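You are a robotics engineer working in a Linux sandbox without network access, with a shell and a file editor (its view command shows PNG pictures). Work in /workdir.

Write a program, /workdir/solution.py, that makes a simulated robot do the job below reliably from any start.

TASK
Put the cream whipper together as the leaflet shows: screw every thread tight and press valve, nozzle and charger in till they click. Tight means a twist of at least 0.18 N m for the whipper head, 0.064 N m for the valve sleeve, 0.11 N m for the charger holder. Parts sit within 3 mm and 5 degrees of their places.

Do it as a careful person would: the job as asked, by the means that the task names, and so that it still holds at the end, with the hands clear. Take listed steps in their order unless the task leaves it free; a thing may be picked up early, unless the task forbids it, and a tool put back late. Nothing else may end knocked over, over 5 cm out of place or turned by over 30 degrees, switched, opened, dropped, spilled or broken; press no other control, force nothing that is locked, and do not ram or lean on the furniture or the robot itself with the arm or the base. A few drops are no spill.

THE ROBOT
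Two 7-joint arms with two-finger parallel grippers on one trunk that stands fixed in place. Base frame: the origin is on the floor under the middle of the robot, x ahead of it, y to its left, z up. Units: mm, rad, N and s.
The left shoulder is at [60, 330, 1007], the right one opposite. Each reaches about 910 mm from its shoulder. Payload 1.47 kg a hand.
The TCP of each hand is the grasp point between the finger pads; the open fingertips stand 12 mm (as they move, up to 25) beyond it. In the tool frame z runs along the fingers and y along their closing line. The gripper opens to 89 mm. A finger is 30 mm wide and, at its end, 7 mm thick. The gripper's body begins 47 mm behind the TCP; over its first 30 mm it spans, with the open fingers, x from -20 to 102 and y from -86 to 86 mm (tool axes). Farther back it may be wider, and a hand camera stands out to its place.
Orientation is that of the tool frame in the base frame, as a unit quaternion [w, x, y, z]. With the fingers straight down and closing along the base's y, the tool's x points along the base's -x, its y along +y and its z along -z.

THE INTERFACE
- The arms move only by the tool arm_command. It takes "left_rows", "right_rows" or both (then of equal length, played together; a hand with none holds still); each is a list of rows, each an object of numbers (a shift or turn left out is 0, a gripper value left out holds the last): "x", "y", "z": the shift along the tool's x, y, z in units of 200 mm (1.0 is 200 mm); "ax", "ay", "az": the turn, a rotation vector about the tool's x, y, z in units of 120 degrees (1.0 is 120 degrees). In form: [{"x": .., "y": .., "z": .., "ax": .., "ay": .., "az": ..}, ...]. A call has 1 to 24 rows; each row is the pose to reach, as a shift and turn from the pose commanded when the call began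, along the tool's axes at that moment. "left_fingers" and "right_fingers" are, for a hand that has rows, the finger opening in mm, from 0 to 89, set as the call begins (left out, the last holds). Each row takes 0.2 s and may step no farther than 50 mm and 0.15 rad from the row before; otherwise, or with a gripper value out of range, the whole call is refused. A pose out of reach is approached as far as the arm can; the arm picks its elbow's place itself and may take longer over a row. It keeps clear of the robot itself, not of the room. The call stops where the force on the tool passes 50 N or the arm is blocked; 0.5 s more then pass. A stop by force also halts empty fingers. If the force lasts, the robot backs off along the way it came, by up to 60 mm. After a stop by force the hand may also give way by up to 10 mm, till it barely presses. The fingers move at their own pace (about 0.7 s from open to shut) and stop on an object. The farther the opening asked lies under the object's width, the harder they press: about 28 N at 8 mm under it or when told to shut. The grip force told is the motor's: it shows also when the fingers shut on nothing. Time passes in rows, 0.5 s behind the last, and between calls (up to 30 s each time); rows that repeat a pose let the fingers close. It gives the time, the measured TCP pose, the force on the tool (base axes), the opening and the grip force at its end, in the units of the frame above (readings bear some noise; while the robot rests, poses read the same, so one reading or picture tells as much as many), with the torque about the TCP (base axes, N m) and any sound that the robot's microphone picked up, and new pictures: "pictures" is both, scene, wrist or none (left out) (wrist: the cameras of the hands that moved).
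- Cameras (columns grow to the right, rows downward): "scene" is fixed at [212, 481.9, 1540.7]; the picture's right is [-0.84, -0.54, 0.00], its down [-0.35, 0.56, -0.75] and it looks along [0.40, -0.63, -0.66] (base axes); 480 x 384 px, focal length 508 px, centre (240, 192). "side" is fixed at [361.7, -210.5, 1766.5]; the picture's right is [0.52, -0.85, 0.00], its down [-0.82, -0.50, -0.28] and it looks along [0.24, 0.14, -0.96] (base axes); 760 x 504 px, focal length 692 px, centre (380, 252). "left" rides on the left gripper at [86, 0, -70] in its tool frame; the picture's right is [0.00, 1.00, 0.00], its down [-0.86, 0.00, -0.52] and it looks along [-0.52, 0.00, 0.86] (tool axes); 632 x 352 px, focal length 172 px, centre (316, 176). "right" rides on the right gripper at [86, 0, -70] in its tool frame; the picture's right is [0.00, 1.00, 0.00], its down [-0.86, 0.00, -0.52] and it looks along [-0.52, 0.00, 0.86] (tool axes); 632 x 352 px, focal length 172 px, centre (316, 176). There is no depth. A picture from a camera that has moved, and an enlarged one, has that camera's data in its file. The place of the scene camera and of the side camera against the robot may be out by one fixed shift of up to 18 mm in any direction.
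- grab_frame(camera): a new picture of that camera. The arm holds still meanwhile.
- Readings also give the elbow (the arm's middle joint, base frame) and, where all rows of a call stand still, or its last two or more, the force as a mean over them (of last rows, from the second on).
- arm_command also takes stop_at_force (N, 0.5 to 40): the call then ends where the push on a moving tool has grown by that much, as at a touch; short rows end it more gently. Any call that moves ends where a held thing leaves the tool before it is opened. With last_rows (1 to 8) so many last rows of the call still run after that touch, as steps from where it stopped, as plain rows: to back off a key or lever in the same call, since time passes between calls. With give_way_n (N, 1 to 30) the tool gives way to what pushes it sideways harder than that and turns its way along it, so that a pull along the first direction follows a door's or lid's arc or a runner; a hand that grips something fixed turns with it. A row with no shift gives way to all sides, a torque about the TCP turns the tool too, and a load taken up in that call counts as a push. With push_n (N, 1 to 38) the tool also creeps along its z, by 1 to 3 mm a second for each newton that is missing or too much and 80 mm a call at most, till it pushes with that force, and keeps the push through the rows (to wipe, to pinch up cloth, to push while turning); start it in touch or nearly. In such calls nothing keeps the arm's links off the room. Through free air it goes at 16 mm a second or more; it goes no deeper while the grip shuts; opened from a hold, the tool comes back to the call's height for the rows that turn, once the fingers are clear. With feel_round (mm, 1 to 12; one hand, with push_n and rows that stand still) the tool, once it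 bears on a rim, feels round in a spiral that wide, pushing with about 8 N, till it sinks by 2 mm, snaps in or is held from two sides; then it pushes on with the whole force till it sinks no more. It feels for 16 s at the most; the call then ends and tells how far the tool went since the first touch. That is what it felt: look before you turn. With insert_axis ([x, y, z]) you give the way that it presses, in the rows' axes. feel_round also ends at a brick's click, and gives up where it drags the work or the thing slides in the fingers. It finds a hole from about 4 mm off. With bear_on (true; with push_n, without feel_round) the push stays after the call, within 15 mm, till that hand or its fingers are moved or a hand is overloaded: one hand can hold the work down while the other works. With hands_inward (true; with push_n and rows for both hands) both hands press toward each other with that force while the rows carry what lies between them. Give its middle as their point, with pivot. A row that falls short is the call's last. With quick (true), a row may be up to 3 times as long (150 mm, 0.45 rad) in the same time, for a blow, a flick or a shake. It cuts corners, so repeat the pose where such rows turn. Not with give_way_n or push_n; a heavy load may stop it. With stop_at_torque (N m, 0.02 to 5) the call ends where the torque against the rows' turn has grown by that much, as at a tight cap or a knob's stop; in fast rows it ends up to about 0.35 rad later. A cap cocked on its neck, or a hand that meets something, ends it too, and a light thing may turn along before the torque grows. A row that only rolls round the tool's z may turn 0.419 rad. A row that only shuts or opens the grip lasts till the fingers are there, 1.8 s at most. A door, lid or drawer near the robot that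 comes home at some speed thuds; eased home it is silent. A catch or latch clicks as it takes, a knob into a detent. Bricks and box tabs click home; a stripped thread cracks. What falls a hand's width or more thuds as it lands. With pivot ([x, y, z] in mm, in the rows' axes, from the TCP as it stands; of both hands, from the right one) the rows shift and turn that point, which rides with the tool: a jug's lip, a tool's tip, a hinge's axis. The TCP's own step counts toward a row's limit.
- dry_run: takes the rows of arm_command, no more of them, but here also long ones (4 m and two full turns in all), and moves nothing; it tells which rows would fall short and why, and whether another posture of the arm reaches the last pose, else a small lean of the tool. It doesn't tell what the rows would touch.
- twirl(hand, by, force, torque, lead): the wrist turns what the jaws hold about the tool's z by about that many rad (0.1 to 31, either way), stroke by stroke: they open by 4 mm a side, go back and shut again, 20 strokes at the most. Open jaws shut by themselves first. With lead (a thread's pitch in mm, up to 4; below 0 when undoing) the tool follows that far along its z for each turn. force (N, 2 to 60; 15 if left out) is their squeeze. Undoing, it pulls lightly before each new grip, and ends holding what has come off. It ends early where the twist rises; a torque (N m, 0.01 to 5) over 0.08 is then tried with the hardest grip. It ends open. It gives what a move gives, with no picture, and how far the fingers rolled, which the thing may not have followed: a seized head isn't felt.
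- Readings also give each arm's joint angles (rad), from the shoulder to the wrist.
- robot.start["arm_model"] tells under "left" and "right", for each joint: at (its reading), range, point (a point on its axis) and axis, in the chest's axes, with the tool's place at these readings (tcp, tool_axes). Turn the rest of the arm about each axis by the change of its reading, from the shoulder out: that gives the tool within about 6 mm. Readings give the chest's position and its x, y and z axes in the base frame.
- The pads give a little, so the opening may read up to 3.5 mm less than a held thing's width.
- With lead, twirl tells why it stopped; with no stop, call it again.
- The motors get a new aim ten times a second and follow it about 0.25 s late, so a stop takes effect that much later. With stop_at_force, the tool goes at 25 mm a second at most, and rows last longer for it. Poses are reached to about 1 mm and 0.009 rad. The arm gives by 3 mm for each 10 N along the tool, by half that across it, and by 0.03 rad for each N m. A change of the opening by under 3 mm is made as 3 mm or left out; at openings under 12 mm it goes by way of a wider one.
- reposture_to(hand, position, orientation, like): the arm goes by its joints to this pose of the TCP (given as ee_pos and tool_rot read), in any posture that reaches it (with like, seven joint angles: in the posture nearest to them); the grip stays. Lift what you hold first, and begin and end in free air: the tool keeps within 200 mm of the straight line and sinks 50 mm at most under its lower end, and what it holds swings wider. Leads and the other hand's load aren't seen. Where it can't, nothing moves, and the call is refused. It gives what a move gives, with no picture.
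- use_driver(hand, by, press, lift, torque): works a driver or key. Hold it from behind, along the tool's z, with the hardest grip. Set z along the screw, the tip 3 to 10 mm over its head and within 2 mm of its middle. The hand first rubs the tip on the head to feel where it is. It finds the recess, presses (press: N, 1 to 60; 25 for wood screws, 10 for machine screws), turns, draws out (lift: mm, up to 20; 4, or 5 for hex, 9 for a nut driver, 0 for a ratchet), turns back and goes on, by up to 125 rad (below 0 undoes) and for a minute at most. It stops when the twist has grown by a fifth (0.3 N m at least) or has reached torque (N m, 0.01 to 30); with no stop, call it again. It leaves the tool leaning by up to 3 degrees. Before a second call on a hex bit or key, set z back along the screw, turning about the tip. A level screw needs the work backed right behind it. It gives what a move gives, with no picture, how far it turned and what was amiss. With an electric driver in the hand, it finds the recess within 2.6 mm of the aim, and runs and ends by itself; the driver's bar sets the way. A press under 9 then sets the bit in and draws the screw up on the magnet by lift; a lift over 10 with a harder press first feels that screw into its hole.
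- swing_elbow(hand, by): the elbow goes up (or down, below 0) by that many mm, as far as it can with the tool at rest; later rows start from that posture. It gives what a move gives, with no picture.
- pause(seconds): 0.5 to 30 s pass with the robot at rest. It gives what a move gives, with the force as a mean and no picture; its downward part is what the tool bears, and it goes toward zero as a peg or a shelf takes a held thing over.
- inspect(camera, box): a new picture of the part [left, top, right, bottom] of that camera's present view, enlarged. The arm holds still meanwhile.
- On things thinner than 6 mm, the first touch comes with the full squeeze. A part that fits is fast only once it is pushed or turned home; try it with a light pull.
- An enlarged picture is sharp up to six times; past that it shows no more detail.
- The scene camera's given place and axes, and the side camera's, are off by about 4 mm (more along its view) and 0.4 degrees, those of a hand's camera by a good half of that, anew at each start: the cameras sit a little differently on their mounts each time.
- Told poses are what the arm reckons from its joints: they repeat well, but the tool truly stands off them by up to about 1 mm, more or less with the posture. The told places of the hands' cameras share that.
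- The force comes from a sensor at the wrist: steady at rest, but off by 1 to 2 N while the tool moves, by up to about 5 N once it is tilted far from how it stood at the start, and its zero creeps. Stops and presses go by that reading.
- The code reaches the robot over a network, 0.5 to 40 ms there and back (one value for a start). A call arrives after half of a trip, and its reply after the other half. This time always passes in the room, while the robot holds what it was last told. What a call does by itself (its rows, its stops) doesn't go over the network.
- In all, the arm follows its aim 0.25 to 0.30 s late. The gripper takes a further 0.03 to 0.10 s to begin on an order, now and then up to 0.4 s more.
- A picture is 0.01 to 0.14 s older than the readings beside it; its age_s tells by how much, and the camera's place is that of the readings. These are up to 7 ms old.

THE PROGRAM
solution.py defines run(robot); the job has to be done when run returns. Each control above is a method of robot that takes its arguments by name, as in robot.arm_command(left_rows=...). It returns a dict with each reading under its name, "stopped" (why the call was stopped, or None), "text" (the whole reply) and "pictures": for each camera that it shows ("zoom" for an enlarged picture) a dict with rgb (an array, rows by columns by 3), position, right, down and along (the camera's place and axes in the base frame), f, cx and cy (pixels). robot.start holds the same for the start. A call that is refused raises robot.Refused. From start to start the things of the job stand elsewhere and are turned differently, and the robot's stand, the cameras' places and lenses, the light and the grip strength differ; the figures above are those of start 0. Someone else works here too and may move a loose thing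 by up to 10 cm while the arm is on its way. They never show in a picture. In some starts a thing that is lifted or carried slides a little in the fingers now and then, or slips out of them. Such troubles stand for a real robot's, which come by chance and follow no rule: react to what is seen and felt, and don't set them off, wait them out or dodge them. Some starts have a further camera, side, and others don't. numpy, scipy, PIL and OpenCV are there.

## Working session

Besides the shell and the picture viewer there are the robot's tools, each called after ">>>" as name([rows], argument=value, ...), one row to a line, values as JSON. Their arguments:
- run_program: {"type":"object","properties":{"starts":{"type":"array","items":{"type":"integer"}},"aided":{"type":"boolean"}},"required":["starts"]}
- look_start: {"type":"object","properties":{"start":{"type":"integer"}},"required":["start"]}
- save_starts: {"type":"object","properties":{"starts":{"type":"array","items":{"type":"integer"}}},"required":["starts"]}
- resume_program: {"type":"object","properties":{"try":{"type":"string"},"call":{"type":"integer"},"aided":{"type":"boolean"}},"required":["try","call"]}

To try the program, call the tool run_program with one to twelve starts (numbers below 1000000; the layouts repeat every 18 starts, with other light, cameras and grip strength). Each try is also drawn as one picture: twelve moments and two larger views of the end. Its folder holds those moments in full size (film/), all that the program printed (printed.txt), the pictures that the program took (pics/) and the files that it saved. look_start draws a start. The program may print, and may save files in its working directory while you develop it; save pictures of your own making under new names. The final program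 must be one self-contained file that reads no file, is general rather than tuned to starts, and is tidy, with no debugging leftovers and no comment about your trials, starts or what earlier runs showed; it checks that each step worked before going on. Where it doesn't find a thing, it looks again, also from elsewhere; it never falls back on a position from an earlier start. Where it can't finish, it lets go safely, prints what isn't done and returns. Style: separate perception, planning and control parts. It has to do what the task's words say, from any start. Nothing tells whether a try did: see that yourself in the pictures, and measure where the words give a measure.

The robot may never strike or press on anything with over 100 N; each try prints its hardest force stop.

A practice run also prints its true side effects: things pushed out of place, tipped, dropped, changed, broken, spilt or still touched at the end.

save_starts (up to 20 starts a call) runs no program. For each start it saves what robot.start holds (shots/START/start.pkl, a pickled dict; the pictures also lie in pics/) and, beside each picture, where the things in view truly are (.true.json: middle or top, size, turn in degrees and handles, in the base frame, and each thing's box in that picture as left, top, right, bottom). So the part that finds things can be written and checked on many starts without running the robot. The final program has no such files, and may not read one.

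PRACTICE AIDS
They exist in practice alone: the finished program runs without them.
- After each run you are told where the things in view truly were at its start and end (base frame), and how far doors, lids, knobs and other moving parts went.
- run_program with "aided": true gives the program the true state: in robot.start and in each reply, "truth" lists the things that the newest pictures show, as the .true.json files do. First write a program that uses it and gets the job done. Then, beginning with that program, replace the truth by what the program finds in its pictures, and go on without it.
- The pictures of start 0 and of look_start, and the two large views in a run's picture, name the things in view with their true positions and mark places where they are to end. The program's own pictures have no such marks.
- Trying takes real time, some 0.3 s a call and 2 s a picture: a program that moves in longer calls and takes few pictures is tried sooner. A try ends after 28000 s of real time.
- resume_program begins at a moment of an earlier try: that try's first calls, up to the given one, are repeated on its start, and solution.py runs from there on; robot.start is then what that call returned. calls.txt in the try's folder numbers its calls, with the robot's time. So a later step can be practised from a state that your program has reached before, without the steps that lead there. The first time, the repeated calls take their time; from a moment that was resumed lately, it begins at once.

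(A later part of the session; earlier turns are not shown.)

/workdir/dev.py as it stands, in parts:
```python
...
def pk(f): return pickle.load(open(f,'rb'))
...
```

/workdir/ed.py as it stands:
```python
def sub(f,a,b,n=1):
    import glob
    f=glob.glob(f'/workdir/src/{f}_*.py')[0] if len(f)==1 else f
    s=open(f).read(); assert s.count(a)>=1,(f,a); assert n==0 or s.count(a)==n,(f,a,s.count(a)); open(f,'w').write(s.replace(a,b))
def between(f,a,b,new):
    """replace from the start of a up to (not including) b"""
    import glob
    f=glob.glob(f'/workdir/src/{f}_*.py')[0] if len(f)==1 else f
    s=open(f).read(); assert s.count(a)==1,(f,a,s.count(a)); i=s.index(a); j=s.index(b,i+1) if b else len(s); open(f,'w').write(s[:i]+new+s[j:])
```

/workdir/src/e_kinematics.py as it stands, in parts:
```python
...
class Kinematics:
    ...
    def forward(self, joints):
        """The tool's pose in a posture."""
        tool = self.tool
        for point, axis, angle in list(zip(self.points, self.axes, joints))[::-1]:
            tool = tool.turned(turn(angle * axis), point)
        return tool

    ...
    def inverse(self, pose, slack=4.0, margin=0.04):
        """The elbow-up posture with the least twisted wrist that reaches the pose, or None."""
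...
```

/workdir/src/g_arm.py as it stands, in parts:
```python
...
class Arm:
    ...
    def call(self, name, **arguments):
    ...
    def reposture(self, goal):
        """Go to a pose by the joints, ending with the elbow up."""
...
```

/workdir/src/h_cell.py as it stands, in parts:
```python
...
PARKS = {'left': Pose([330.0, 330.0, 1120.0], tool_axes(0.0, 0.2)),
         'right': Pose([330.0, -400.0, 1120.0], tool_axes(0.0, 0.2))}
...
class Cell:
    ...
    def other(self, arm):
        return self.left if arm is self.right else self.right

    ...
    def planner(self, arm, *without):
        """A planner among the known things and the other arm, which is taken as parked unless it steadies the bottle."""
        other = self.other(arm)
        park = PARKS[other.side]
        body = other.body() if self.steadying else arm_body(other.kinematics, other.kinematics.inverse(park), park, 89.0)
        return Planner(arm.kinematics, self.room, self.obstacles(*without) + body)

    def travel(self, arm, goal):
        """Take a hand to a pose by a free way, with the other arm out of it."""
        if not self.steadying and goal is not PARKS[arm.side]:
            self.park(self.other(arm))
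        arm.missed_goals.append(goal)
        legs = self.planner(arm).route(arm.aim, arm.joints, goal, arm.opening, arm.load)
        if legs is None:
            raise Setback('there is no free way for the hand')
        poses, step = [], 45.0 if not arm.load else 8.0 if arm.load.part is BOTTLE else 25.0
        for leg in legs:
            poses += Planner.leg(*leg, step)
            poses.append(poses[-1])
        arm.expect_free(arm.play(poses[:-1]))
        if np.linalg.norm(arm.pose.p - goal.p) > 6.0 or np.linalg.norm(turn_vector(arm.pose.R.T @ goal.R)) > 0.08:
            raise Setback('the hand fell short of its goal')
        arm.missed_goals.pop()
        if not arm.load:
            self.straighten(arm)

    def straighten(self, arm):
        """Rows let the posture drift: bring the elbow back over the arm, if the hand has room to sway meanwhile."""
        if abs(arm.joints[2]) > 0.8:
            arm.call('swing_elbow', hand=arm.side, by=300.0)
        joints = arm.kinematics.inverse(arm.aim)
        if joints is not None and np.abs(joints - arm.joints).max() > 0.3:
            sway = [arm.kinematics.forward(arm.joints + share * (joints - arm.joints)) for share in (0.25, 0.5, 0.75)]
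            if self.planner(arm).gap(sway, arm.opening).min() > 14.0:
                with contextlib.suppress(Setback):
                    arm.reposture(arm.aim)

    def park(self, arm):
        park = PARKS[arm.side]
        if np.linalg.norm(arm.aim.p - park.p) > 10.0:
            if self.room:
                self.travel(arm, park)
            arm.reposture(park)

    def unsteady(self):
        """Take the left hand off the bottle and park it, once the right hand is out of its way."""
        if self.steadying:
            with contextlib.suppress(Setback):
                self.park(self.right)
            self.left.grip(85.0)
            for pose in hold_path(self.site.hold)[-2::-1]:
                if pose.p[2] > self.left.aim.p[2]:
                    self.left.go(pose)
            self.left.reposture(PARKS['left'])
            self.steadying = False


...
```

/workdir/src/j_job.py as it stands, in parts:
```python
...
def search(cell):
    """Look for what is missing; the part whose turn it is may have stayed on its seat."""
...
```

```bash
cd /workdir && cat dev.py | sed -n 1,200p | grep -n "^def " ; cat shim.py | head -150; cat src/e_kinematics.py
```

```text
2:def load(s): return pickle.load(open(f'/workdir/shots/{s}/start.pkl','rb'))
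3:def truth(s):
8:def proj(p,X):
12:def ortho(p,z=780,xr=(350,1000),yr=(-500,600),res=2):
17:def grid(ims,n):
22:def save(name,rgb): cv2.imwrite(f'/workdir/view/{name}.png',np.ascontiguousarray(rgb[:,:,::-1]))
23:def pic(path):
27:def plane(p,o,ex,ey,xr,yr,res,step=10,lab=True):
40:def pk(f): return pickle.load(open(f,'rb'))
41:def data(s): return pk(f'/workdir/runs/00{6 if s<9 else 7}_start{s}/data.pkl')
42:def mk(p,mount=None,wood=None):
45:def mosaic(D,h,mount=None):
48:def top(v,z=790,xr=(380,900),yr=(-450,480),res=1.0):
54:def draw(v,items,centre=None,size=None,out=None,gamma=0.7):
67:def txt(im,t,y=11): cv2.putText(im,t,(2,y),0,0.4,(255,255,0),1,cv2.LINE_AA); return im
68:def over(s,D=None):
72:def rdir(r): return glob.glob(f'/workdir/runs/{int(r):03d}_start*')[0] if str(r).isdigit() else f'/workdir/runs/{r}'
74:def rec(r):
77:def rview(r,n):
82:def cell_at(r,n):
88:def film(r,ks,n=3,f=0.5):
"""Dev wrapper: logs, truth comparison, state saving, resume."""
import sys,time,pickle,os,traceback,copy
sys.path[:0]=['/workdir','/workdir/src']
import j_job as J,h_cell as H,i_handle as I,g_arm as G,d_find as D,f_plan as F
from j_job import *
np.set_printoptions(precision=1,suppress=True,linewidth=200)
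NAMES={p.name:p for p in PARTS}
class S: k=0; n=0; t=0; T={}; views=[]; cell=None; log=None; trace=None; states={}; fits=[]
def log(*a): print('%5.0f #%d'%(S.t,S.n),*a,file=S.log,flush=True)
def patch(n,f):
    for m in (D,F,G,H,I,J):
        if hasattr(m,n): setattr(m,n,f)
_call=G.Arm.call
def call(a,name,**k):
    who=[]; f=sys._getframe(1)
    while f and len(who)<3:
        if f.f_code.co_name not in('follow','play','move','<listcomp>','call','picture','w','<lambda>'): who.append(f.f_code.co_name)
        f=f.f_back
    try: r=_call(a,name,**k)
    except Setback as e: print('REFUSED',name,e,file=S.trace,flush=True); raise
    S.k+=name=='inspect'; S.n+=1; S.t=r.get('t',S.t)
    for t in r.get('truth') or []: S.T[t['name'].split()[-1]]=dict(t,n=S.n)
    a.readings.pop('truth',None)
    if name!='inspect':
        q=a.kinematics.inverse(a.pose,0.,0.); dq=np.abs(a.joints-q).max() if q is not None else 9
        print('%d %.1f %s %s %s p%s b%.0f l%.0f dq%.2f F%s Tz%.3f w%.1f/%.1f %s %s %s'%(S.n,S.t,a.side[0],name[:5],'<'.join(who),a.pose.p,np.degrees(azimuth(a.pose.R[:,1]))+90,np.degrees(angle_between(a.pose.z,-UP)),dq,a.reading('force'),a.reading('ft_torque')[2],a.opening,a.reading('grip_force'),(r['stopped'] or '').split('):')[-1].split(';')[0][:60],r.get('heard') or '',[v for k,v in r.items() if 'first touch' in k] or ''),file=S.trace,flush=True)
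    if r.get('heard'): log('  heard',r['heard'],'in',who)
    if r.get('stopped') and not any(w in r['stopped'] for w in('as much as was asked','torque grew','it sank')): log('  STOP',r['stopped'].split(';')[0][:110],who)
    return r
G.Arm.call=call
_view=G.Arm.view
def view(a,p):
    v=_view(a,p); v.n=S.n
    S.views.append(dict(n=S.n,k=S.k-1,side=a.side,tcp=a.pose.p,opening=a.opening,mount=(a.mount.p,a.mount.R),wood=a.wood,truth=dict(S.T),
        meta={k:x for k,x in p.items() if k!='rgb'},rgb=cv2.imencode('.png',p['rgb'])[1] if p['rgb'].shape[1]>700 else None,who=sys._getframe(2).f_code.co_name,
        poses={k.name:(q.p,q.R) for k,q in S.cell.poses.items()},load=a.load and (a.load.part.name,a.load.held.p,a.load.held.R)))
    return v
G.Arm.view=view
def centre(part,pose): return pose(part.middle+([0,9,6] if part is HEAD else 0))
def err(part,pose):
    t=S.T.get(part.name); c=centre(part,pose); tilt=np.degrees(angle_between(pose.z,UP))
    s='%s at %s tilt%.0f az%.0f'%(part.name,c,tilt,np.degrees(azimuth(pose.z if tilt>45 else pose.R[:,0])))
    if t and S.n-t['n']<25:
        s+=' ERR%s t%s'%(c-t['centre'],t['tilt'])
        if part is HEAD: s+=' dyaw%.0f'%np.degrees(wrap(azimuth(pose.R[:,0])-np.radians(t['yaw'])))
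    return s
def wrapf(n,after=None,before=None):
    f=getattr(J,n)
    def w(*a,**k):
        if before: before(*a)
        r=f(*a,**k)
        if after: after(r,*a)
        return r
    patch(n,w)
def rec(r,cell,part,views,reach):
    log('  see',*([err(part,r.pose),'s%.2f'%r.support] if r else [part.name,'NONE']),[v.n for v in views])
    S.fits.append(('see',part.name,[v.n for v in views],r and (r.pose.p,r.pose.R)))
wrapf('recognise',rec)
wrapf('survey',lambda r,c:[log('  survey',err(p,q)) for p,q in c.poses.items()]+[log('  room',c.room.front,c.room.left,c.room.scale.p,c.room.leaflet.p,c.board.p)],lambda c:log('SURVEY'))
wrapf('confirm',lambda r,c,a,p,v:log('  confirm',err(p,c.poses[p])))
def sw(r,c,*a):
    q=c.poses[BOTTLE]; log('  whipper s%.2f'%r,err(HEAD,c.poses[HEAD]) if HEAD in c.fitted else err(BOTTLE,q))
wrapf('sight_whipper',sw)
def fh(r,part,held,view):
    log('  inhand s%.2f'%r.support,err(part,view.tool*r.pose),'moved',r.pose(part.middle)-held(part.middle),'%.1fdeg'%np.degrees(angle_between(r.pose.z,held.z)),view.n)
wrapf('find_in_hand',fh)
wrapf('pick',lambda r,c,a,p,g,v:log('  holds w%.1f f%.1f'%(a.opening,a.reading('grip_force'))),lambda c,a,p,g,v:log('PICK',a.side,p.name,'cost%.1f open%.0f lean%.0f'%(g.cost,g.opening,np.degrees(angle_between(g.tool.z,-UP)))))
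wrapf('put_down',None,lambda c,a,rest:log('PUT',rest(a.load.part.middle)))
wrapf('steady_bottle',lambda r,c:log('  steady w%.1f f%.1f'%(c.left.opening,c.left.reading('grip_force')),c.site.place),lambda c:log('STEADY'))
wrapf('lower',lambda r,c,tool:log('  lower',r,'off',c.right.pose.p-tool.p))
wrapf('press',None,lambda c,p:log('PRESS',p.name)); wrapf('screw',None,lambda c,p:(log('SCREW',p.name),TW.clear()))
_tw=G.Arm.twist; TW=[]
def tw(a): TW.append(_tw(a)); return TW[-1]
G.Arm.twist=tw
def st(r,a,thread,zero):
    log('  stroke',r,' '.join('%.0f'%(1000*(x-zero)) for x in TW[1:])); del TW[1:]
wrapf('tighten',st); wrapf('swivel',None,lambda c,a:log('PRESS swivel %.2f'%a)); wrapf('square',None,lambda c,p:log('PRESS square'))
_route=Planner.route
def route(*a):
    t=time.time(); r=_route(*a); t=time.time()-t
    if r is None or t>4: log('  route',r and len(r),'%.0fs'%t,a[1].p,a[3].p)
    return r
Planner.route=route
P=lambda q:q and (q.p,q.R)
def dump(c):
    arm=lambda a:dict(mount=P(a.mount),wood=a.wood,aim=P(a.aim),cal=a in c.calibrated,load=a.load and(a.load.part.name,P(a.load.held),a.load.width))
    N=lambda x:[p.name for p in x]
    return dict(arms=[arm(c.left),arm(c.right)],room=c.room and (c.room.front,c.room.left,P(c.room.scale),P(c.room.leaflet)),board=P(c.board),site=c.site and (c.site.place,P(c.site.hold)),
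      poses={p.name:P(q) for p,q in c.poses.items()},fitted=N(c.fitted),steadying=c.steadying,examined=N(c.examined),fast=N(c.fast),readings={k:v for k,v in c.right.readings.items() if k not in('pictures','text')},T=dict(S.T))
def undump(c,d):
    for a,e in zip((c.left,c.right),d['arms']):
        a.mount,a.wood,a.aim=Pose(*e['mount']),e['wood'],Pose(*e['aim'])
        if e['cal']: c.calibrated.add(a)
        if e['load']: a.load=Load(NAMES[e['load'][0]],Pose(*e['load'][1]),e['load'][2])
    if d['room']: c.room=Room(d['room'][0],d['room'][1],Pose(*d['room'][2]),Pose(*d['room'][3])); c.board=Pose(*d['board'])
    if d['site']: h=Pose(*d['site'][1]); c.site=Site(d['site'][0],h,arm_body(c.left.kinematics,c.left.kinematics.inverse(h),h,62.))
    c.poses={NAMES[k]:Pose(*q) for k,q in d['poses'].items()}; c.fitted=[NAMES[k] for k in d['fitted']]; c.steadying=d['steadying']
    c.examined={NAMES[k] for k in d['examined']}; c.fast={NAMES[k] for k in d['fast']}
def adv(c): S.states[S.n]=dump(c); log('-')
wrapf('advance',None,adv)
SB=[]
def pr(s):
    log('>>',s); SB.append(s)
    if len(SB)>=4 and len(set(SB[-4:]))==1: raise KeyboardInterrupt
J.print=pr
def run(robot,resume=None,steps=None):
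    S.log,S.trace=open('log.txt','w'),open('trace.txt','w'); C=H.Cell; t0=time.time()
    def mk(robot):
        if resume:
            d=pickle.load(open(f'/workdir/runs/{resume[0]}/dev.pkl','rb'))['states'][resume[1]]
            class R: start=dict(d['readings'],**{k:v for k,v in robot.start.items() if k!='pictures'}); __getattr__=lambda s,k:getattr(robot,k)
            c=C(R()); undump(c,d); S.n=resume[1]
        else: c=C(robot)
        S.cell=c; return c
    J.Cell=mk
    if steps:
        f=J.advance; k=[0]
        def w(c):
            k[0]+=1
            if k[0]>steps: S.states[S.n]=dump(c); log('-'); raise KeyboardInterrupt
            f(c)
        J.advance=w
    try: J.run(robot)
    except KeyboardInterrupt: pass
    except Exception: log('CRASH',traceback.format_exc()); print(traceback.format_exc()[-600:])
    log('END real %.0fs cpu %.0fs'%(time.time()-t0,time.process_time()))
    pickle.dump(dict(states=S.states,views=S.views,fits=S.fits),open('dev.pkl','wb'))
def fault(name,lean,height,times=1,skip=0):
    """dev: instead of fitting a part, tip it over above a free place and let it fall"""
    f=J.put_on; left=[times]
    def w(c):
        a=c.right; part=a.load.part
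        if part.name!=name or not left[0]: return f(c)
        left[0]-=1
        for rest in resting_places(part,np.array([c.room.front+150,-380.,780]),c.room,c.board,c.obstacles()+crowding(c.site))[::7]:
            for b in (0.,.5,-.5,1.):
                R=tool_axes(b,np.radians(lean)); t=Pose(rest.p+height*UP-R@a.load.held(part.middle),R); pl=c.planner(a)
                if pl.reaches(t,0.) and pl.gap([t],89.,a.load)[0]>3 and pl.route(a.aim,a.joints,t,a.opening,a.load):
                    log('FAULT',t.p); c.travel(a,t); a.grip(85.); a.call('pause',seconds=2.); raise Setback('injected drop')
        log('no fault pose'); return f(c)
    J.put_on=w
def capsize(names):
    """dev: before the bottle is steadied/moved, turn parts over gently by 'righting' them the wrong way"""
    f=J.lay_out; todo=list(names)
    def w(c):
        if not todo or c.site is None: return f(c)
        part=NAMES[todo[0]]
        if part not in c.examined: examine(c,part); return
        if part is not BOTTLE and (np.linalg.norm(c.poses[BOTTLE].p-c.site.place)>12): return f(c)
        todo.pop(0); a=c.right; views=examine(c,part,a); true=c.poses[part]
from d_find import *
# ---8<---
# ============================================================================ planning: arms and obstacles

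class Kinematics:
    """One arm's geometry, taken from the robot's arm model."""

    def __init__(self, model, chest):
        self.limits = np.array(model['range'])
        frame, points, axes = Pose(chest.p, chest.R), [], []
        for point, axis, reading in zip(np.array(model['point']), unit(model['axis']), model['at']):
            points.append(frame(point))
            axes.append(frame.R @ axis)
            frame = frame * Pose([0, 0, 0]).turned(turn(-reading * axis), point)
        self.points, self.axes = np.array(points), np.array(axes)
        self.tool = frame * Pose(model['tcp'], np.array(model['tool_axes']).T)
        self.signs = np.sign(self.axes.sum(axis=1))
        self.shoulder = self.points[1]
        self.upper = (self.points[3] - self.points[1])[[0, 2]]
        self.fore = (self.points[5] - self.points[3])[[0, 2]]
        self.offset, _, self.length = (self.tool.p - self.points[5]) * [-1, 1, 1]

    def links(self, joints):
        """The places of the shoulder, the elbow, the wrist and the forearm's end, which bulges out beside the wrist."""
        R, points = np.eye(3), [self.points[0]]
        for axis, angle, link in zip(self.axes[:5], joints, np.diff(self.points, axis=0)):
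            R = R @ turn(angle * axis)
            points.append(points[-1] + R @ link)
        return points[1::2] + [points[-1] - 50.0 * self.signs[0] * R @ self.axes[5]]

    def forward(self, joints):
        """The tool's pose in a posture."""
        tool = self.tool
        for point, axis, angle in list(zip(self.points, self.axes, joints))[::-1]:
            tool = tool.turned(turn(angle * axis), point)
        return tool

    def _chain(self, pose, spin):
        """Joints for given angles of the last joint, with the elbow straight above the arm."""
        across = np.outer(np.cos(spin), -pose.R[:, 0]) + np.outer(np.sin(spin), pose.R[:, 1])
        wrist = pose.p - self.length * pose.z + self.offset * across - self.shoulder
        a, b = np.linalg.norm(self.upper), np.linalg.norm(self.fore)
        span = np.linalg.norm(wrist, axis=1)
        slope = np.arctan2(np.hypot(wrist[:, 0], wrist[:, 1]), wrist[:, 2])
        rise = np.arccos(np.clip((a * a + span ** 2 - b * b) / (2 * a * span), -1, 1))
        drop = np.arccos(np.clip((b * b + span ** 2 - a * a) / (2 * b * span), -1, 1))
        q1 = np.arctan2(wrist[:, 1], wrist[:, 0])
        q2 = slope - rise - np.arctan2(*self.upper)
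        pitch = slope + drop - np.arctan2(*self.fore)
        along = np.stack([np.sin(pitch) * np.cos(q1), np.sin(pitch) * np.sin(q1), np.cos(pitch)], 1)
        side = np.stack([-np.sin(q1), np.cos(q1), 0 * q1], 1)
        hinge = -np.outer(np.cos(spin), pose.R[:, 1]) - np.outer(np.sin(spin), pose.R[:, 0])
        below = np.stack([np.cos(pitch) * np.cos(q1), np.cos(pitch) * np.sin(q1), -np.sin(pitch)], 1)
        q5 = np.arctan2(-np.sum(hinge * below, 1), np.sum(hinge * side, 1))
        q6 = np.arctan2(-np.sum(along * across, 1), along @ pose.z)
        joints = np.stack([q1, q2, 0 * q1, pitch - q2, q5, q6, wrap(spin)], 1) * self.signs
        return joints, np.sum(hinge * along, 1), a + b - span

    def inverse(self, pose, slack=4.0, margin=0.04):
        """The elbow-up posture with the least twisted wrist that reaches the pose, or None."""
        spin = np.linspace(-np.pi, np.pi, 49)
        _, miss, _ = self._chain(pose, spin)
        i = np.flatnonzero(miss[:-1] * miss[1:] <= 0)
        if not len(i):
            return None
        roots = spin[i] + (spin[1] - spin[0]) * miss[i] / (miss[i] - miss[i + 1] + 1e-12)
        joints, _, spare = self._chain(pose, roots)
        good = (spare > slack) & (np.abs(joints[:, 5]) > 0.25) & (np.abs(joints[:, 4]) < 2.0)
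        good &= np.all((joints > self.limits[:, 0] + margin) & (joints < self.limits[:, 1] - margin), 1)
        return joints[good][np.argmin(np.abs(joints[good, 4]))] if good.any() else None


class Gripper(Shape):
    """The hand at one opening, with the points and margins by which it is kept clear of things."""

    def __init__(self, opening):
        half, tip = opening / 2, finger_tip(opening)
        knuckle = [np.interp(opening, (0, 20, 40, 89), ends) for ends in ((44, 54, 62, 79), (-45, -51, -56, -78))]
        pieces = [(Block('black', (-22, -54, -90), (22, 54, -47)), 14.0, 3.0),
                  (Block('black', (-38, -53, -160), (38, 53, -90)), 20.0, 4.0),
                  (Block('black', (-58, -15, -125), (-30, 15, -80)), 15.0, 3.0),
                  (Block('black', (60, -22, -104), (110, 22, -67)), 12.0, 2.0),
                  (rod('white', (0, 0, -160), (0, 0, -270), 46.0), 25.0, 6.0)]
        for side in (1, -1):
            pieces += [(Block('black', (-15, side * half, tip - 40), (15, side * (half + 7.5), tip)), 5.0, 0.0),
                       (Block('black', (-8, side * (half + 7), tip - 45), (8, side * (half + 13), tip - 9)), 7.0, 0.0),
                       (rod('black', (0, side * (half + 9), tip - 44), (0, side * knuckle[0], knuckle[1]), 9.0), 9.0, 1.0)]
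        super().__init__('gripper', *(solid for solid, _, _ in pieces))
        skins = [solid.surface(spacing) for solid, spacing, _ in pieces]
        self.skin = np.vstack(skins)
        self.margins = np.concatenate([np.full(len(skin), piece[2]) for skin, piece in zip(skins, pieces)])

    def distance(self, points):
        """As an obstacle, the hand is given a berth."""
        return super().distance(points) - 4.0


@functools.lru_cache(maxsize=None)
def _gripper(opening):
    return Gripper(opening)


def gripper(opening):
    return _gripper(round(min(opening, 89.0)))


LINK_RADIUS = 52.0
ARM_BERTH = 102.0


def arm_body(kinematics, joints, tool, opening, berth=ARM_BERTH):
    """An arm as an obstacle, with the berth that the robot wants round its links."""
    line = kinematics.links(joints)[:3]
    rods = [rod('white', a - 40.0 * unit(b - a), b + 40.0 * unit(b - a), berth) for a, b in zip(line, line[1:])]
    return [(gripper(opening), tool), (Shape('arm', *rods), Pose([0, 0, 0]))]


class Room:
    """The table, the scale and the leaflet along its back and whatever stands to its left, as one obstacle."""

    hub, span = np.zeros(3), np.inf

    def __init__(self, front, left, scale, leaflet):
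        self.front, self.left, self.scale, self.leaflet = front, left, scale, leaflet
        self.table = Shape('table', Block('wood', (front, -1000, TABLE - 60), (1200, left, TABLE)))
        self.beside = Block('white', (front + 70, left + 85, 0), (2000, 2000, 2500))

    def back_row(self, points):
        depth, across, height = np.moveaxis(self.leaflet.local(points) + [4.0, 0.0, -8.0], -1, 0)
        leaflet = np.maximum(np.maximum(-depth, 0.5 * height - 0.866 * depth), across - LEAFLET_HALF_WIDTH - 4.0)
        return np.minimum(SCALE.distance(self.scale.local(points)), leaflet)

    def inset(self, points):
        """How far points lie inside the table's free top, seen from above."""
        low = points[..., :3] * [1, 1, 0] + (TABLE + 14.0) * UP
        return np.min([low[..., 0] - self.front, self.left - low[..., 1], self.back_row(low)], axis=0)

    def may_hold(self, points):
        return self.inset(points) > -12.0

    def distance(self, points):
        return np.minimum(np.minimum(self.table.distance(points), self.beside.distance(points)), self.back_row(points))


def clearance(points, margins, obstacles):
    """The least room between points (last axes) and obstacles, a list of (shape, pose); 30 mm at the most."""
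    flat, margins = points.reshape(-1, 3), np.broadcast_to(margins, points.shape[:-1]).ravel()
    room, squares, reach = np.full(len(flat), 30.0), np.einsum('ij,ij->i', flat, flat), margins.max() + 30.0
    for shape, pose in obstacles:
        hub = pose(shape.hub)
        near = np.flatnonzero(squares - flat @ (2 * hub) < (shape.span + reach) ** 2 - hub @ hub)
        if len(near):
            room[near] = np.minimum(room[near], shape.distance(pose.local(flat[near])) - margins[near])
    return room.reshape(points.shape[:-1]).min(axis=-1)
```

```bash
cd /workdir && cat xs.py; cat solution.py; ls runs | tail -8; cat runs/048_start58/printed.txt | head -40
```

```text
"""experiment helpers on top of the shim"""
import shim
from shim import *
def peek(c,name,tag=''):
    a=c.right; r=a.call('grab_frame',camera='right'); t=S.T[name]
    print(tag,name,t['centre'],'t',t['tilt'],t['foot_top_z'],'fresh' if t['n']==S.n else 'OLD','tcp',a.pose.p,'F',a.reading('force'),'T',(100*a.reading('ft_torque')).round(),'w%.1f'%a.opening,a.sounds); a.sounds.clear()
def go(robot,resume,act):
    def w(c):
        c.right.aim=c.right.pose; c.left.aim=c.left.pose
        try: act(c)
        except Setback as e: print('SETBACK',e)
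        raise KeyboardInterrupt
    J.advance=w; shim.run(robot,resume)
import sys; sys.path[:0]=['/workdir']
from xs import *
def act(c):
    a=c.right; call=G.Arm.call; k=[0]
    def w(arm,name,**kw):
        r=call(arm,name,**kw)
        if name!='inspect':
            call(arm,'grab_frame',camera='scene'); t=S.T['charger']; k[0]+=1
            print(name,t['centre'],t['tilt'],t['n']==S.n,'tcp',a.pose.p.round(),'q',a.joints,'elbow',a.reading('elbow').round(),a.sounds)
        return r
    G.Arm.call=w
    print(a.joints,a.kinematics.inverse(a.pose))
    c.note(CHARGER,c.seat(CHARGER)); a.grip(30.); a.go(a.aim*Pose([0,0,-APPROACH]),12.)
    J.examine(c,CHARGER,a)
def run(robot): go(robot,('045_start58',419),act)
045_start63
045_start64
045_start65
045_start66
045_start67
046_start58
047_start58
048_start58
[-1.7  1.2  1.3  1.9  0.4  1.2 -1.9] [-0.7  0.6 -0.   1.9  1.2  1.9 -2.5]
arm_command [529.0, -384.0, 964.0] 2 True tcp [ 526. -401.  967.] q [-1.7  1.2  1.3  1.9  0.4  1.2 -1.9] elbow [  77. -616. 1088.] []
arm_command [529.0, -384.0, 964.0] 2 True tcp [ 518. -445.  965.] q [-1.7  1.3  1.3  1.8  0.3  1.4 -1.9] elbow [  73. -618. 1082.] []
arm_command [529.0, -384.0, 964.0] 2 True tcp [ 432. -474. 1042.] q [-2.7  0.7  2.5  2.4 -0.4  1.   0.1] elbow [ -62. -423. 1262.] []
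swing_elbow [529.0, -384.0, 964.0] 2 True tcp [ 431. -474. 1043.] q [-3.   0.6  2.7  2.4 -0.2  1.  -0.1] elbow [ -54. -374. 1279.] []
reposture_to [529.0, -384.0, 964.0] 2 True tcp [ 431. -474. 1043.] q [-0.4 -0.5  0.   2.4  0.1  1.  -0.4] elbow [ -25. -292. 1290.] []
arm_command [529.0, -383.0, 964.0] 2 True tcp [ 455. -271. 1043.] q [-0.3 -0.5  0.4  2.4  0.2  1.   0.1] elbow [ -39. -282. 1283.] []
reposture_to [529.0, -383.0, 964.0] 2 True tcp [ 455. -271. 1042.] q [ 0.2 -0.5  0.   2.4 -0.1  1.   0.3] elbow [ -32. -347. 1290.] []
```

```bash
cd /workdir && for d in runs/04[1-5]_start*; do awk -v d=${d#runs/} '/PICK right charger/{f=1} f&&/lower True/{g=1} g&&/see charger/{print d, $0; g=0; f=0}' $d/log.txt; done | sed -E 's/ +/ /g' | awk '{$2="";print}' | cut -c1-140 | sed -E 's/see charger at//' | tail -50
```

```text
041_start18  #478  [ 578.4 -351.1 962.9] tilt2 az16 ERR[ 0.4 -0.1 -1.1] t2 s0.93 [475, 478]
041_start19  #538  [ 618.2 -321.9 962.7] tilt2 az-104 ERR[-0.8 0.1 -1.3] t2 s0.92 [535, 538]
041_start20  #466  [518.5 -27.7 799. ] tilt90 az-1 ERR[-0.5 1.3 -0. ] t90 s1.01 [463, 466]
041_start20  #490  [ 529.7 -393.6 961.7] tilt4 az-86 ERR[-0.3 0.4 -2.3] t1 s0.95 [487, 490]
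041_start21  #455  [ 675.9 -389.9 789. ] tilt90 az-45 ERR[-0.1 0.1 -0. ] t90 s1.10 [452, 455]
041_start21  #478  [ 630.8 -319.9 962.1] tilt2 az141 ERR[-0.2 0.1 -1.9] t2 s0.91 [475, 478]
041_start22  #434  [ 522.8 -393.6 963.7] tilt2 az1 ERR[-1.2 -0.6 -0.3] t2 s0.80 [431, 434]
041_start24  #540  [ 677.7 -161.7 789. ] tilt90 az-0 ERR[-0.3 0.3 -0. ] t90 s1.00 [538, 540]
041_start24  #563  [ 617.9 -332.9 963.1] tilt1 az86 ERR[-0.1 1.1 -0.9] t1 s0.90 [560, 563]
041_start27  #598  [ 582.3 -353.8 962.4] tilt1 az-152 ERR[-0.7 0.2 -1.6] t1 s0.91 [595, 598]
041_start31  #506  [ 716.3 -130. 788.9] tilt90 az-90 ERR[-1.7 -0. -0.1] t90 s1.12 [504, 506]
041_start31  #531  [ 619.8 -317.5 963.4] tilt2 az-120 ERR[-1.2 0.5 -0.6] t3 s0.90 [528, 531]
041_start32  #525  [ 717.4 -249.6 789. ] tilt90 az46 ERR[ 0.4 0.4 -0. ] t90 s0.96 [522, 525]
041_start32  #547  [ 629. -318.6 963.7] tilt1 az51 ERR[-0. 0.4 -0.3] t1 s0.90 [544, 547]
043_start41  #670  [ 587.9 -342. 962.8] tilt3 az37 ERR[-1.1 0. -1.2] t2 s0.93 [667, 670]
043_start42  #884  [ 696.4 -331.5 788.9] tilt90 az-90 ERR[-0.6 0.5 -0.1] t90 s1.10 [882, 884]
043_start42  #908  [ 655.6 -254.1 961.7] tilt2 az-88 ERR[-0.4 0.9 -2.3] t2 s0.98 [906, 908]
044_start44  #542  [ 623.9 -296.9 961.4] tilt8 az-97 ERR[-1.1 3.1 -3.6] t9 s0.87 [539, 542]
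044_start45  #615  [ 588.9 -333.5 963.1] tilt1 az-140 ERR[-0.1 -0.5 -0.9] t1 s0.87 [612, 615]
044_start47  #539  [567.6 -79.6 789. ] tilt90 az-0 ERR[-0.4 0.4 -0. ] t90 s1.01 [536, 539]
044_start47  #562  [ 575.9 -350. 963.3] tilt1 az-98 ERR[-0.1 0. -0.7] t1 s1.00 [559, 562]
044_start48  #534  [ 697.5 -201.2 788.9] tilt90 az90 ERR[ 0.5 0.8 -0.1] t90 s1.11 [531, 534]
044_start48  #556  [ 624.3 -307.5 963.5] tilt2 az-100 ERR[ 0.3 0.5 -0.5] t2 s0.98 [553, 556]
044_start49  #501  [ 696.6 -190.8 789. ] tilt90 az46 ERR[-0.4 0.2 -0. ] t90 s1.02 [498, 501]
044_start49  #523  [ 623.4 -302.4 961.2] tilt2 az-90 ERR[-1.6 1.6 -2.8] t2 s0.94 [520, 523]
044_start52  #512  [ 629.1 -306.3 960.6] tilt1 az131 ERR[-0.9 -2.3 -2.4] t1 s0.91 [509, 512]
044_start53  #516  [ 573.6 -351.7 962.1] tilt1 az53 ERR[-0.4 0.3 -1.9] t1 s1.02 [513, 516]
044_start54  #530  [ 583.5 -341.1 963.5] tilt1 az3 ERR[-0.5 0.9 0.5] t1 s0.91 [527, 530]
045_start56  #609  [518.8 -53.5 799. ] tilt90 az-1 ERR[-0.2 -0.5 -0. ] t90 s1.01 [606, 609]
045_start56  #667  [ 526.4 -383. 962.1] tilt1 az-105 ERR[-0.6 -1. -1.9] t1 s0.95 [664, 667]
045_start57  #465  [ 726.4 -211.9 788.9] tilt90 az90 ERR[-0.6 0.1 -0.1] t90 s1.14 [463, 465]
045_start57  #488  [ 629.2 -306.9 963.4] tilt1 az5 ERR[-0.8 0.1 -0.6] t1 s1.07 [485, 488]
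045_start58  #447  [ 524.2 -383.2 965.2] tilt9 az-100 ERR[ 0.2 -0.2 -1.8] t8 s0.99 [444, 447]
045_start59  #573  [ 524.4 -383. 962.8] tilt2 az17 ERR[-0.6 -2. -1.2] t2 s0.96 [570, 573]
045_start60  #578  [ 695.1 -215.9 789. ] tilt90 az-0 ERR[ 0.1 -0.9 -0. ] t90 s0.96 [575, 578]
045_start60  #600  [ 626.9 -308.3 960.7] tilt1 az-96 ERR[-0.1 -1.3 -2.3] t1 s1.03 [597, 600]
045_start61  #539  [ 580.2 -349.1 963.3] tilt2 az-96 ERR[ 0.2 0.9 -0.7] t1 s0.98 [536, 539]
045_start62  #573  [ 625.9 -305.1 962.9] tilt0 az-97 ERR[-1.1 -0.1 -1.1] t2 s0.76 [571, 573]
045_start63  #525  [ 582.4 -336. 962.3] tilt3 az-81 ERR[-0.6 1. -1.7] t3 s1.00 [522, 525]
045_start64  #491  [ 575.6 -351.4 962.1] tilt3 az-104 ERR[-0.4 0.6 -1.9] t1 s0.92 [488, 491]
045_start65  #514  [587.5 -81.2 789. ] tilt90 az-0 ERR[ 0.5 -1.2 -0. ] t90 s1.01 [512, 514]
045_start65  #537  [ 575.8 -352.1 963.1] tilt2 az-101 ERR[-0.2 -0.1 -0.9] t2 s1.01 [534, 537]
045_start66  #616  [ 624.4 -309.1 963.3] tilt1 az125 ERR[ 0.4 -0.1 0.3] t0 s0.99 [613, 616]
045_start67  #512  [ 696.8 -193.2 789. ] tilt90 az44 ERR[-0.2 -1.2 -0. ] t90 s0.91 [509, 512]
045_start67  #533  [ 625.3 -307.4 962.4] tilt1 az-98 ERR[-0.7 -0.4 -1.6] t1 s0.95 [530, 533]
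```

```bash
cd /workdir && cat > q1.py <<'E'
import glob,re,collections
for d in sorted(glob.glob('runs/045_start*')):
    L=open(d+'/trace.txt').read().split('\n'); out=[]
    for i,l in enumerate(L):
        if ' repos ' in l and 'straighten' in l:
            j=i-1
            dq=float(re.search(r'dq([\d.]+)',L[j])[1])
            if dq>0.9: out.append('%s:%s%.1f%s'%(l.split()[0],l.split()[2],dq,'s' if 'swing' in L[j] else ''))
        if ' swing ' in l and not (i+1<len(L) and ' repos ' in L[i+1]):
            out.append('(%s:%s->%s)'%(l.split()[0],re.search(r'dq([\d.]+)',L[i-1])[1],re.search(r'dq([\d.]+)',l)[1]))
    print(d[-2:],' '.join(out))
E
python q1.py
```

```text
56 146:r1.0s
57 484:r1.2s
58 415:r1.0 443:r2.7s
59 100:l1.0 (177:0.81->0.59)
60 (238:0.80->0.06)
61 (199:0.93->0.80) (202:0.94->0.17) (390:1.19->1.19)
62 395:r1.1s (502:1.07->0.22)
63 
64 (39:1.02->0.51) (517:1.37->0.26)
65 
66 711:r1.0s 783:r1.0s 858:r1.0s 933:r1.0s
67 
```

```bash
cd /workdir && cat fin.py; for r in 41 44 45; do python fin.py $r; done | cut -c1-200; grep -n "SEATS" -A12 src/b_shapes.py | head -40
```

```text
"""last seen truth of each run: python fin.py RUN"""
import sys,glob
from dev import *
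for d in sorted(glob.glob(f'/workdir/runs/{int(sys.argv[1]):03d}_start*'),key=lambda d:int(d.split('start')[-1])):
    R=pk(d+'/dev.pkl'); T=R['views'][-1]['truth']
    print(d.split('_')[-1],' '.join('%s z%d t%d'%(k[:3],T[k]['centre'][2],T[k]['tilt']) for k in('bottle','seal','head','valve','sleeve','nozzle','charger','holder') if k in T))
start18 bot z847 t0 sea z913 t0 hea z920 t0 val z941 t0 sle z946 t0 noz z974 t1 cha z964 t1 hol z966 t0
start19 bot z848 t0 sea z913 t0 hea z920 t0 val z941 t0 sle z946 t0 noz z974 t0 cha z964 t1 hol z966 t0
start20 bot z848 t0 sea z913 t0 hea z920 t0 val z941 t0 sle z946 t0 noz z974 t1 cha z964 t1 hol z966 t0
start21 bot z848 t0 sea z913 t0 hea z920 t0 val z941 t0 sle z946 t0 noz z974 t1 cha z964 t1 hol z966 t0
start22 bot z848 t0 sea z913 t0 hea z920 t0 val z941 t0 sle z946 t0 noz z974 t1 cha z964 t1 hol z966 t0
start23 bot z847 t0 sea z913 t0 hea z920 t0 val z941 t2 sle z791 t90 noz z798 t90 cha z789 t90 hol z804 t90
start24 bot z848 t0 sea z913 t0 hea z920 t0 val z941 t0 sle z946 t0 noz z974 t1 cha z964 t0 hol z966 t0
start25 bot z847 t0 sea z913 t0 hea z920 t0 val z941 t1 sle z951 t0 noz z788 t99 cha z789 t90 hol z794 t90
start26 bot z847 t0 sea z785 t180 hea z806 t18 val z797 t90 sle z791 t90 noz z798 t99 cha z789 t90 hol z794 t90
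start27 bot z847 t0 sea z913 t0 hea z920 t0 val z941 t0 sle z946 t0 noz z974 t0 cha z964 t1 hol z966 t0
start31 bot z848 t1 sea z913 t1 hea z920 t1 val z941 t1 sle z946 t1 noz z974 t0 cha z964 t1 hol z966 t1
start32 bot z848 t0 sea z913 t0 hea z920 t0 val z941 t0 sle z946 t0 noz z974 t0 cha z964 t1 hol z966 t0
start44 bot z848 t0 sea z913 t0 hea z920 t0 val z941 t0 sle z946 t0 noz z975 t3 cha z964 t1 hol z966 t0
start45 bot z848 t0 sea z913 t0 hea z920 t0 val z941 t0 sle z946 t0 noz z974 t1 cha z963 t0 hol z966 t0
start46 bot z848 t0 sea z913 t0 hea z920 t0 val z791 t180 sle z791 t90 noz z8 t90 cha z789 t90 hol z793 t90
start47 bot z848 t0 sea z913 t0 hea z920 t0 val z941 t0 sle z946 t0 noz z974 t1 cha z963 t0 hol z966 t0
start48 bot z848 t0 sea z913 t0 hea z920 t0 val z941 t0 sle z946 t0 noz z974 t1 cha z964 t1 hol z966 t0
start49 bot z848 t0 sea z913 t0 hea z920 t0 val z941 t0 sle z946 t0 noz z974 t1 cha z964 t1 hol z966 t0
start50 bot z847 t0 sea z913 t0 hea z920 t0 val z941 t0 sle z950 t72 noz z788 t90 cha z789 t90 hol z794 t90
start51 bot z847 t0 sea z913 t0 hea z920 t0 val z941 t0 sle z791 t90 noz z798 t90 cha z799 t90 hol z794 t90
start52 bot z848 t0 sea z913 t0 hea z920 t0 val z941 t0 sle z946 t0 noz z974 t1 cha z963 t0 hol z966 t0
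start53 bot z848 t0 sea z913 t0 hea z920 t0 val z941 t0 sle z946 t0 noz z974 t1 cha z964 t1 hol z966 t0
start54 bot z848 t0 sea z913 t0 hea z920 t0 val z941 t1 sle z946 t0 noz z974 t1 cha z964 t1 hol z966 t0
start55 bot z847 t0 sea z5 t0 hea z800 t0 val z797 t90 sle z801 t90 noz z798 t90 cha z789 t90 hol z794 t90
start56 bot z848 t0 sea z913 t0 hea z920 t0 val z941 t0 sle z946 t0 noz z974 t1 cha z964 t1 hol z966 t0
start57 bot z848 t0 sea z913 t0 hea z920 t0 val z941 t0 sle z946 t0 noz z974 t1 cha z964 t1 hol z966 t0
start58 bot z848 t0 sea z913 t0 hea z920 t0 val z941 t0 sle z946 t0 noz z974 t1 cha z966 t0 hol z966 t0
start59 bot z848 t0 sea z913 t0 hea z920 t0 val z941 t0 sle z946 t0 noz z974 t0 cha z964 t1 hol z966 t0
start60 bot z848 t0 sea z913 t0 hea z920 t0 val z941 t0 sle z946 t0 noz z974 t1 cha z964 t1 hol z966 t0
start61 bot z848 t0 sea z913 t0 hea z920 t0 val z941 t0 sle z946 t0 noz z974 t0 cha z964 t0 hol z966 t0
start62 bot z848 t0 sea z913 t0 hea z920 t0 val z941 t0 sle z946 t0 noz z975 t5 cha z964 t1 hol z966 t0
start63 bot z848 t0 sea z913 t0 hea z920 t0 val z941 t0 sle z946 t0 noz z975 t2 cha z964 t1 hol z966 t0
start64 bot z848 t0 sea z913 t0 hea z920 t0 val z941 t0 sle z946 t0 noz z974 t0 cha z964 t1 hol z966 t0
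start65 bot z847 t0 sea z913 t0 hea z920 t0 val z941 t0 sle z946 t0 noz z974 t1 cha z964 t1 hol z966 t0
start66 bot z847 t0 sea z913 t0 hea z920 t0 val z941 t0 sle z946 t0 noz z974 t1 cha z963 t0 hol z794 t90
start67 bot z848 t0 sea z913 t0 hea z920 t0 val z941 t0 sle z946 t0 noz z974 t0 cha z964 t1 hol z966 t0
220:SEATS = {BOTTLE: Seat(Pose([0, 0, 0]), 0.0), SEAL: Seat(Pose([0, 0, 128]), 7.0), HEAD: Seat(Pose([0, 0, 120]), 18.0),
221-         VALVE: Seat(Pose([-16, 0, 150]), 10.0), SLEEVE: Seat(Pose([-16, 0, 148]), 24.0),
222-         NOZZLE: Seat(Pose([-16, 0, 176]), 8.0), CHARGER: Seat(Pose([15, 0, 152]), 8.0),
223-         HOLDER: Seat(Pose([15, 0, 148]), 69.0)}
224-
225-BOARD = Shape('board', Block('wood', (-85, -105, 0), (85, 105, 10)),
226-              Lathe('wood', [(10, 10), (19.5, 10)], (55, 75, 0), creases=[(19.5, 4.6)]),
227-              Lathe('wood', [(10, 10), (19.5, 10)], (-55, 75, 0), creases=[(19.5, 4.6)]),
228-              Lathe('wood', [(10, 4.5), (16, 4.5)], (0, 75, 0)),
229-              Lathe('wood', [(10, 9.5), (28, 9.5)], (55, 15, 0), creases=[(28, 9.5)]))
230-SCALE = Shape('scale', Plate('white', [(13.5, 20), (18, 20)], (90, 65)))
231-LEAFLET_HALF_WIDTH = 210.0
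232-LEAFLET = Shape('leaflet', Block('white', (0, -LEAFLET_HALF_WIDTH, 0), (4, LEAFLET_HALF_WIDTH, 297)))
```

```bash
cd /workdir && cat > q2.py <<'E'
import sys
from dev import *
for r in sys.argv[2:]:
    R=pk(f'runs/{r}/dev.pkl'); last=None; out=[]
    for v in R['views']:
        t=v['truth'].get(sys.argv[1])
        if t and t['centre'][2]>900:
            k=(t['centre'][2],t['tilt'])
            if k!=last: out.append('#%d(%s) z%d t%d'%(t['n'],v['who'][:6],*k))
            last=k
    print(r,' | '.join(out))
E
python q2.py nozzle 044_start44 045_start63 045_start62 045_start56; python lg.py 45 63; python lg.py 44 44
```

```text
044_start44 #500(put_on) z998 t0 | #501(sight_) z997 t0 | #509(examin) z974 t1 | #529(put_on) z974 t0 | #544(examin) z976 t12 | #547(examin) z975 t7 | #568(examin) z975 t6 | #703(put_on) z975 t5 | #745(examin) z975 t4 | #812(examin) z975 t5 | #816(examin) z975 t4 | #913(examin) z975 t3
045_start63 #481(put_on) z1001 t2 | #491(examin) z974 t3 | #552(examin) z974 t2 | #631(examin) z975 t2
045_start62 #469(put_on) z998 t2 | #470(sight_) z998 t1 | #478(examin) z974 t2 | #578(examin) z975 t7 | #604(examin) z975 t6 | #674(examin) z975 t5
045_start56 #587(put_on) z998 t1 | #588(sight_) z998 t0 | #596(examin) z974 t1
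== 045_start63
bot0.0 > sea0.0 > hea0.2 > valL0.1 > noz0.6 <#156 !the nozzle has moved.> noz0.7 > sea0.0 [SE#209] hea0.0 T503 [HE#301] val0.1 <#320 heard thud in ['grip', 'let_go', 'put_on']> <#327 see valve NONE [325, 327]> val3.5 > val0.0 [VA#387] sle0.2 T203 [SL#465] noz0.4 [NO#494] cha0.2 [CH#525] hol0.2 T217 [HO#633] <#640 >> The whipper is together.> <#640 END real 1349s cpu 106s>
== 044_start44
bot0.0 > sea1.0 > valL0.8 > val0.1 > nozL0.0 <#155 !the nozzle has moved.> <#159 see nozzle NONE [157, 159]> nozL0.3 > noz0.1 > holL0.1 > hol0.1 > sea0.0 [SE#294] hea2.5 T313 [HE#376] val0.2 [VA#404] sle0.2 T157 [SL#485] noz0.0 [NO#512] cha1.8 [CH#542] hol0.0 <#558 STOP stopped in row 15 (right hand): the held thing left the tool ['travel', 'put_on', 'fit_next']> <#558 !stopped in row 15 (right hand): the held thing left the tool.> <#568 see holder NONE [560, 563, 568]> <#574 see holder NONE [570, 572, 574]> <#574 !the holder is not where it was.> <#578 see holder NONE [576, 578]> <#586 see holder NONE [586]> <#588 SURVEY> <#667 STEADY> hol1.9 <#700 lower False off [-1.7 1.7 68.2]> <#708 lower False off [-0.4 2.7 68.3]> <#716 lower False off [-1.7 -8.5 12.7]> <#717 !the holder did not go onto its seat.> > <#718 STOP stopped in row 24 (right hand): the held thing left the tool ['travel', 'put_down', 'put_away']> <#718 !stopped in row 24 (right hand): the held thing left the tool.> hol2.2 <#759 !the holder cannot be grasped.> hol2.4 > <#797 STEADY> hol0.0 <#825 STOP stopped in row 16 (right hand): the held thing left the tool ['travel', 'put_on', 'fit_next']> <#825 !stopped in row 16 (right hand): the held thing left the tool.> hol0.1 T217 [HO#915] <#923 >> The whipper is together.> <#923 END real 1935s cpu 202s>
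```

```bash
cd /workdir && cat ed.py && python - <<'E'
from ed import *
sub('h','''    def travel(self, arm, goal):
        """Take a hand to a pose by a free way, with the other arm out of it."""
        if not self.steadying and goal is not PARKS[arm.side]:
            self.park(self.other(arm))
        arm.missed_goals.append(goal)
''','''    def travel(self, arm, goal):
        """Take a hand to a pose with the other arm out of its way; an empty hand ends with the elbow up."""
        if not self.steadying:
            self.park(self.other(arm))
        self.take_route(arm, goal)
        if not arm.load and not self.straighten(arm):
            self.park(arm)
            self.take_route(arm, goal)
            self.straighten(arm)

    def take_route(self, arm, goal):
        arm.missed_goals.append(goal)
''')
between('h','''        arm.missed_goals.pop()
''','''    def unsteady(self):''','''        arm.missed_goals.pop()

    def straighten(self, arm):
        """Rows let the posture drift: bring the elbow back if the hand has room to sway. False if it is far gone."""
        if abs(arm.joints[2]) > 0.8:
            arm.call('swing_elbow', hand=arm.side, by=300.0)
        joints = arm.kinematics.inverse(arm.aim)
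        drift = 0.0 if joints is None else np.abs(joints - arm.joints).max()
        if 0.3 < drift < 1.4:
            sway = [arm.kinematics.forward(arm.joints + share * (joints - arm.joints)) for share in (0.25, 0.5, 0.75)]
            if self.planner(arm).gap(sway, arm.opening).min() > 14.0:
                with contextlib.suppress(Setback):
                    arm.reposture(arm.aim)
        return drift < 1.4

    def park(self, arm):
        park = PARKS[arm.side]
        if np.linalg.norm(arm.aim.p - park.p) > 10.0:
            if self.room:
                self.take_route(arm, park)
            arm.reposture(park)

''')
E
sed -n 78,130p src/h_cell.py; python lg.py 45 66 617 760 | head -60
```

```text
def sub(f,a,b,n=1):
    import glob
    f=glob.glob(f'/workdir/src/{f}_*.py')[0] if len(f)==1 else f
    s=open(f).read(); assert s.count(a)>=1,(f,a); assert n==0 or s.count(a)==n,(f,a,s.count(a)); open(f,'w').write(s.replace(a,b))
def between(f,a,b,new):
    """replace from the start of a up to (not including) b"""
    import glob
    f=glob.glob(f'/workdir/src/{f}_*.py')[0] if len(f)==1 else f
    s=open(f).read(); assert s.count(a)==1,(f,a,s.count(a)); i=s.index(a); j=s.index(b,i+1) if b else len(s); open(f,'w').write(s[:i]+new+s[j:])
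    def travel(self, arm, goal):
        """Take a hand to a pose with the other arm out of its way; an empty hand ends with the elbow up."""
        if not self.steadying:
            self.park(self.other(arm))
        self.take_route(arm, goal)
        if not arm.load and not self.straighten(arm):
            self.park(arm)
            self.take_route(arm, goal)
            self.straighten(arm)

    def take_route(self, arm, goal):
        arm.missed_goals.append(goal)
        legs = self.planner(arm).route(arm.aim, arm.joints, goal, arm.opening, arm.load)
        if legs is None:
            raise Setback('there is no free way for the hand')
        poses, step = [], 45.0 if not arm.load else 8.0 if arm.load.part is BOTTLE else 25.0
        for leg in legs:
            poses += Planner.leg(*leg, step)
            poses.append(poses[-1])
        arm.expect_free(arm.play(poses[:-1]))
        if np.linalg.norm(arm.pose.p - goal.p) > 6.0 or np.linalg.norm(turn_vector(arm.pose.R.T @ goal.R)) > 0.08:
            raise Setback('the hand fell short of its goal')
        arm.missed_goals.pop()

    def straighten(self, arm):
        """Rows let the posture drift: bring the elbow back if the hand has room to sway. False if it is far gone."""
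        if abs(arm.joints[2]) > 0.8:
            arm.call('swing_elbow', hand=arm.side, by=300.0)
        joints = arm.kinematics.inverse(arm.aim)
        drift = 0.0 if joints is None else np.abs(joints - arm.joints).max()
        if 0.3 < drift < 1.4:
            sway = [arm.kinematics.forward(arm.joints + share * (joints - arm.joints)) for share in (0.25, 0.5, 0.75)]
            if self.planner(arm).gap(sway, arm.opening).min() > 14.0:
                with contextlib.suppress(Setback):
                    arm.reposture(arm.aim)
        return drift < 1.4

    def park(self, arm):
        park = PARKS[arm.side]
        if np.linalg.norm(arm.aim.p - park.p) > 10.0:
            if self.room:
                self.take_route(arm, park)
            arm.reposture(park)

    def unsteady(self):
        """Take the left hand off the bottle and park it, once the right hand is out of its way."""
        if self.steadying:
            with contextlib.suppress(Setback):
                self.park(self.right)
            self.left.grip(85.0)
            for pose in hold_path(self.site.hold)[-2::-1]:
                if pose.p[2] > self.left.aim.p[2]:
                    self.left.go(pose)
== 045_start66
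621  see holder at [ 697.4 -184.3 793.4] tilt90 az90 ERR[ 0.4 -0.3 0.4] t90 s0.93 [618, 621]
621 PICK right holder cost0.1 open40 lean0
624  confirm holder at [ 697.2 -184.3 793.4] tilt90 az90 ERR[ 0.2 -0.3 0.4] t90
628  holds w26.0 f24.2
628  route 3 4s [ 697.4 -176.7 831.2] [ 604.6 -411.6 1058.5]
629  STOP stopped in row 6 (right hand): the held thing left the tool ['travel', 'put_on', 'fit_next']
630 >> Setback: stopped in row 6 (right hand): the held thing left the tool.
639  see holder at [ 709.1 -246.2 793.4] tilt90 az81 ERR[ 0.1 -0.2 -0.6] t90 s1.09 [635, 639]
639 PICK right holder cost0.8 open40 lean5
642  confirm holder at [ 709.4 -246.2 793.4] tilt90 az81 ERR[ 0.4 -0.2 -0.6] t90
646  holds w26.8 f26.0
647  STOP stopped in row 9 (right hand): the held thing left the tool ['travel', 'put_on', 'fit_next']
648 >> Setback: stopped in row 9 (right hand): the held thing left the tool.
654  see holder NONE [652, 654]
659  see holder NONE [656, 659]
659 >> Setback: the holder is not where it was.
663  see holder NONE [661, 663]
667  see holder at [ 550.5 -236.3 976.6] tilt5 az0 ERR[-301.5 102.7 182.6] t90 s0.56 [665, 667]
671  see holder NONE [669, 671]
675  see holder at [ 555.3 -252. 970. ] tilt13 az0 ERR[-296.7 87. 176. ] t90 s0.56 [673, 675]
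675 SURVEY
747 >> Setback: not found: holder.
751  see holder NONE [749, 751]
755  see holder NONE [753, 755]
755 SURVEY
```

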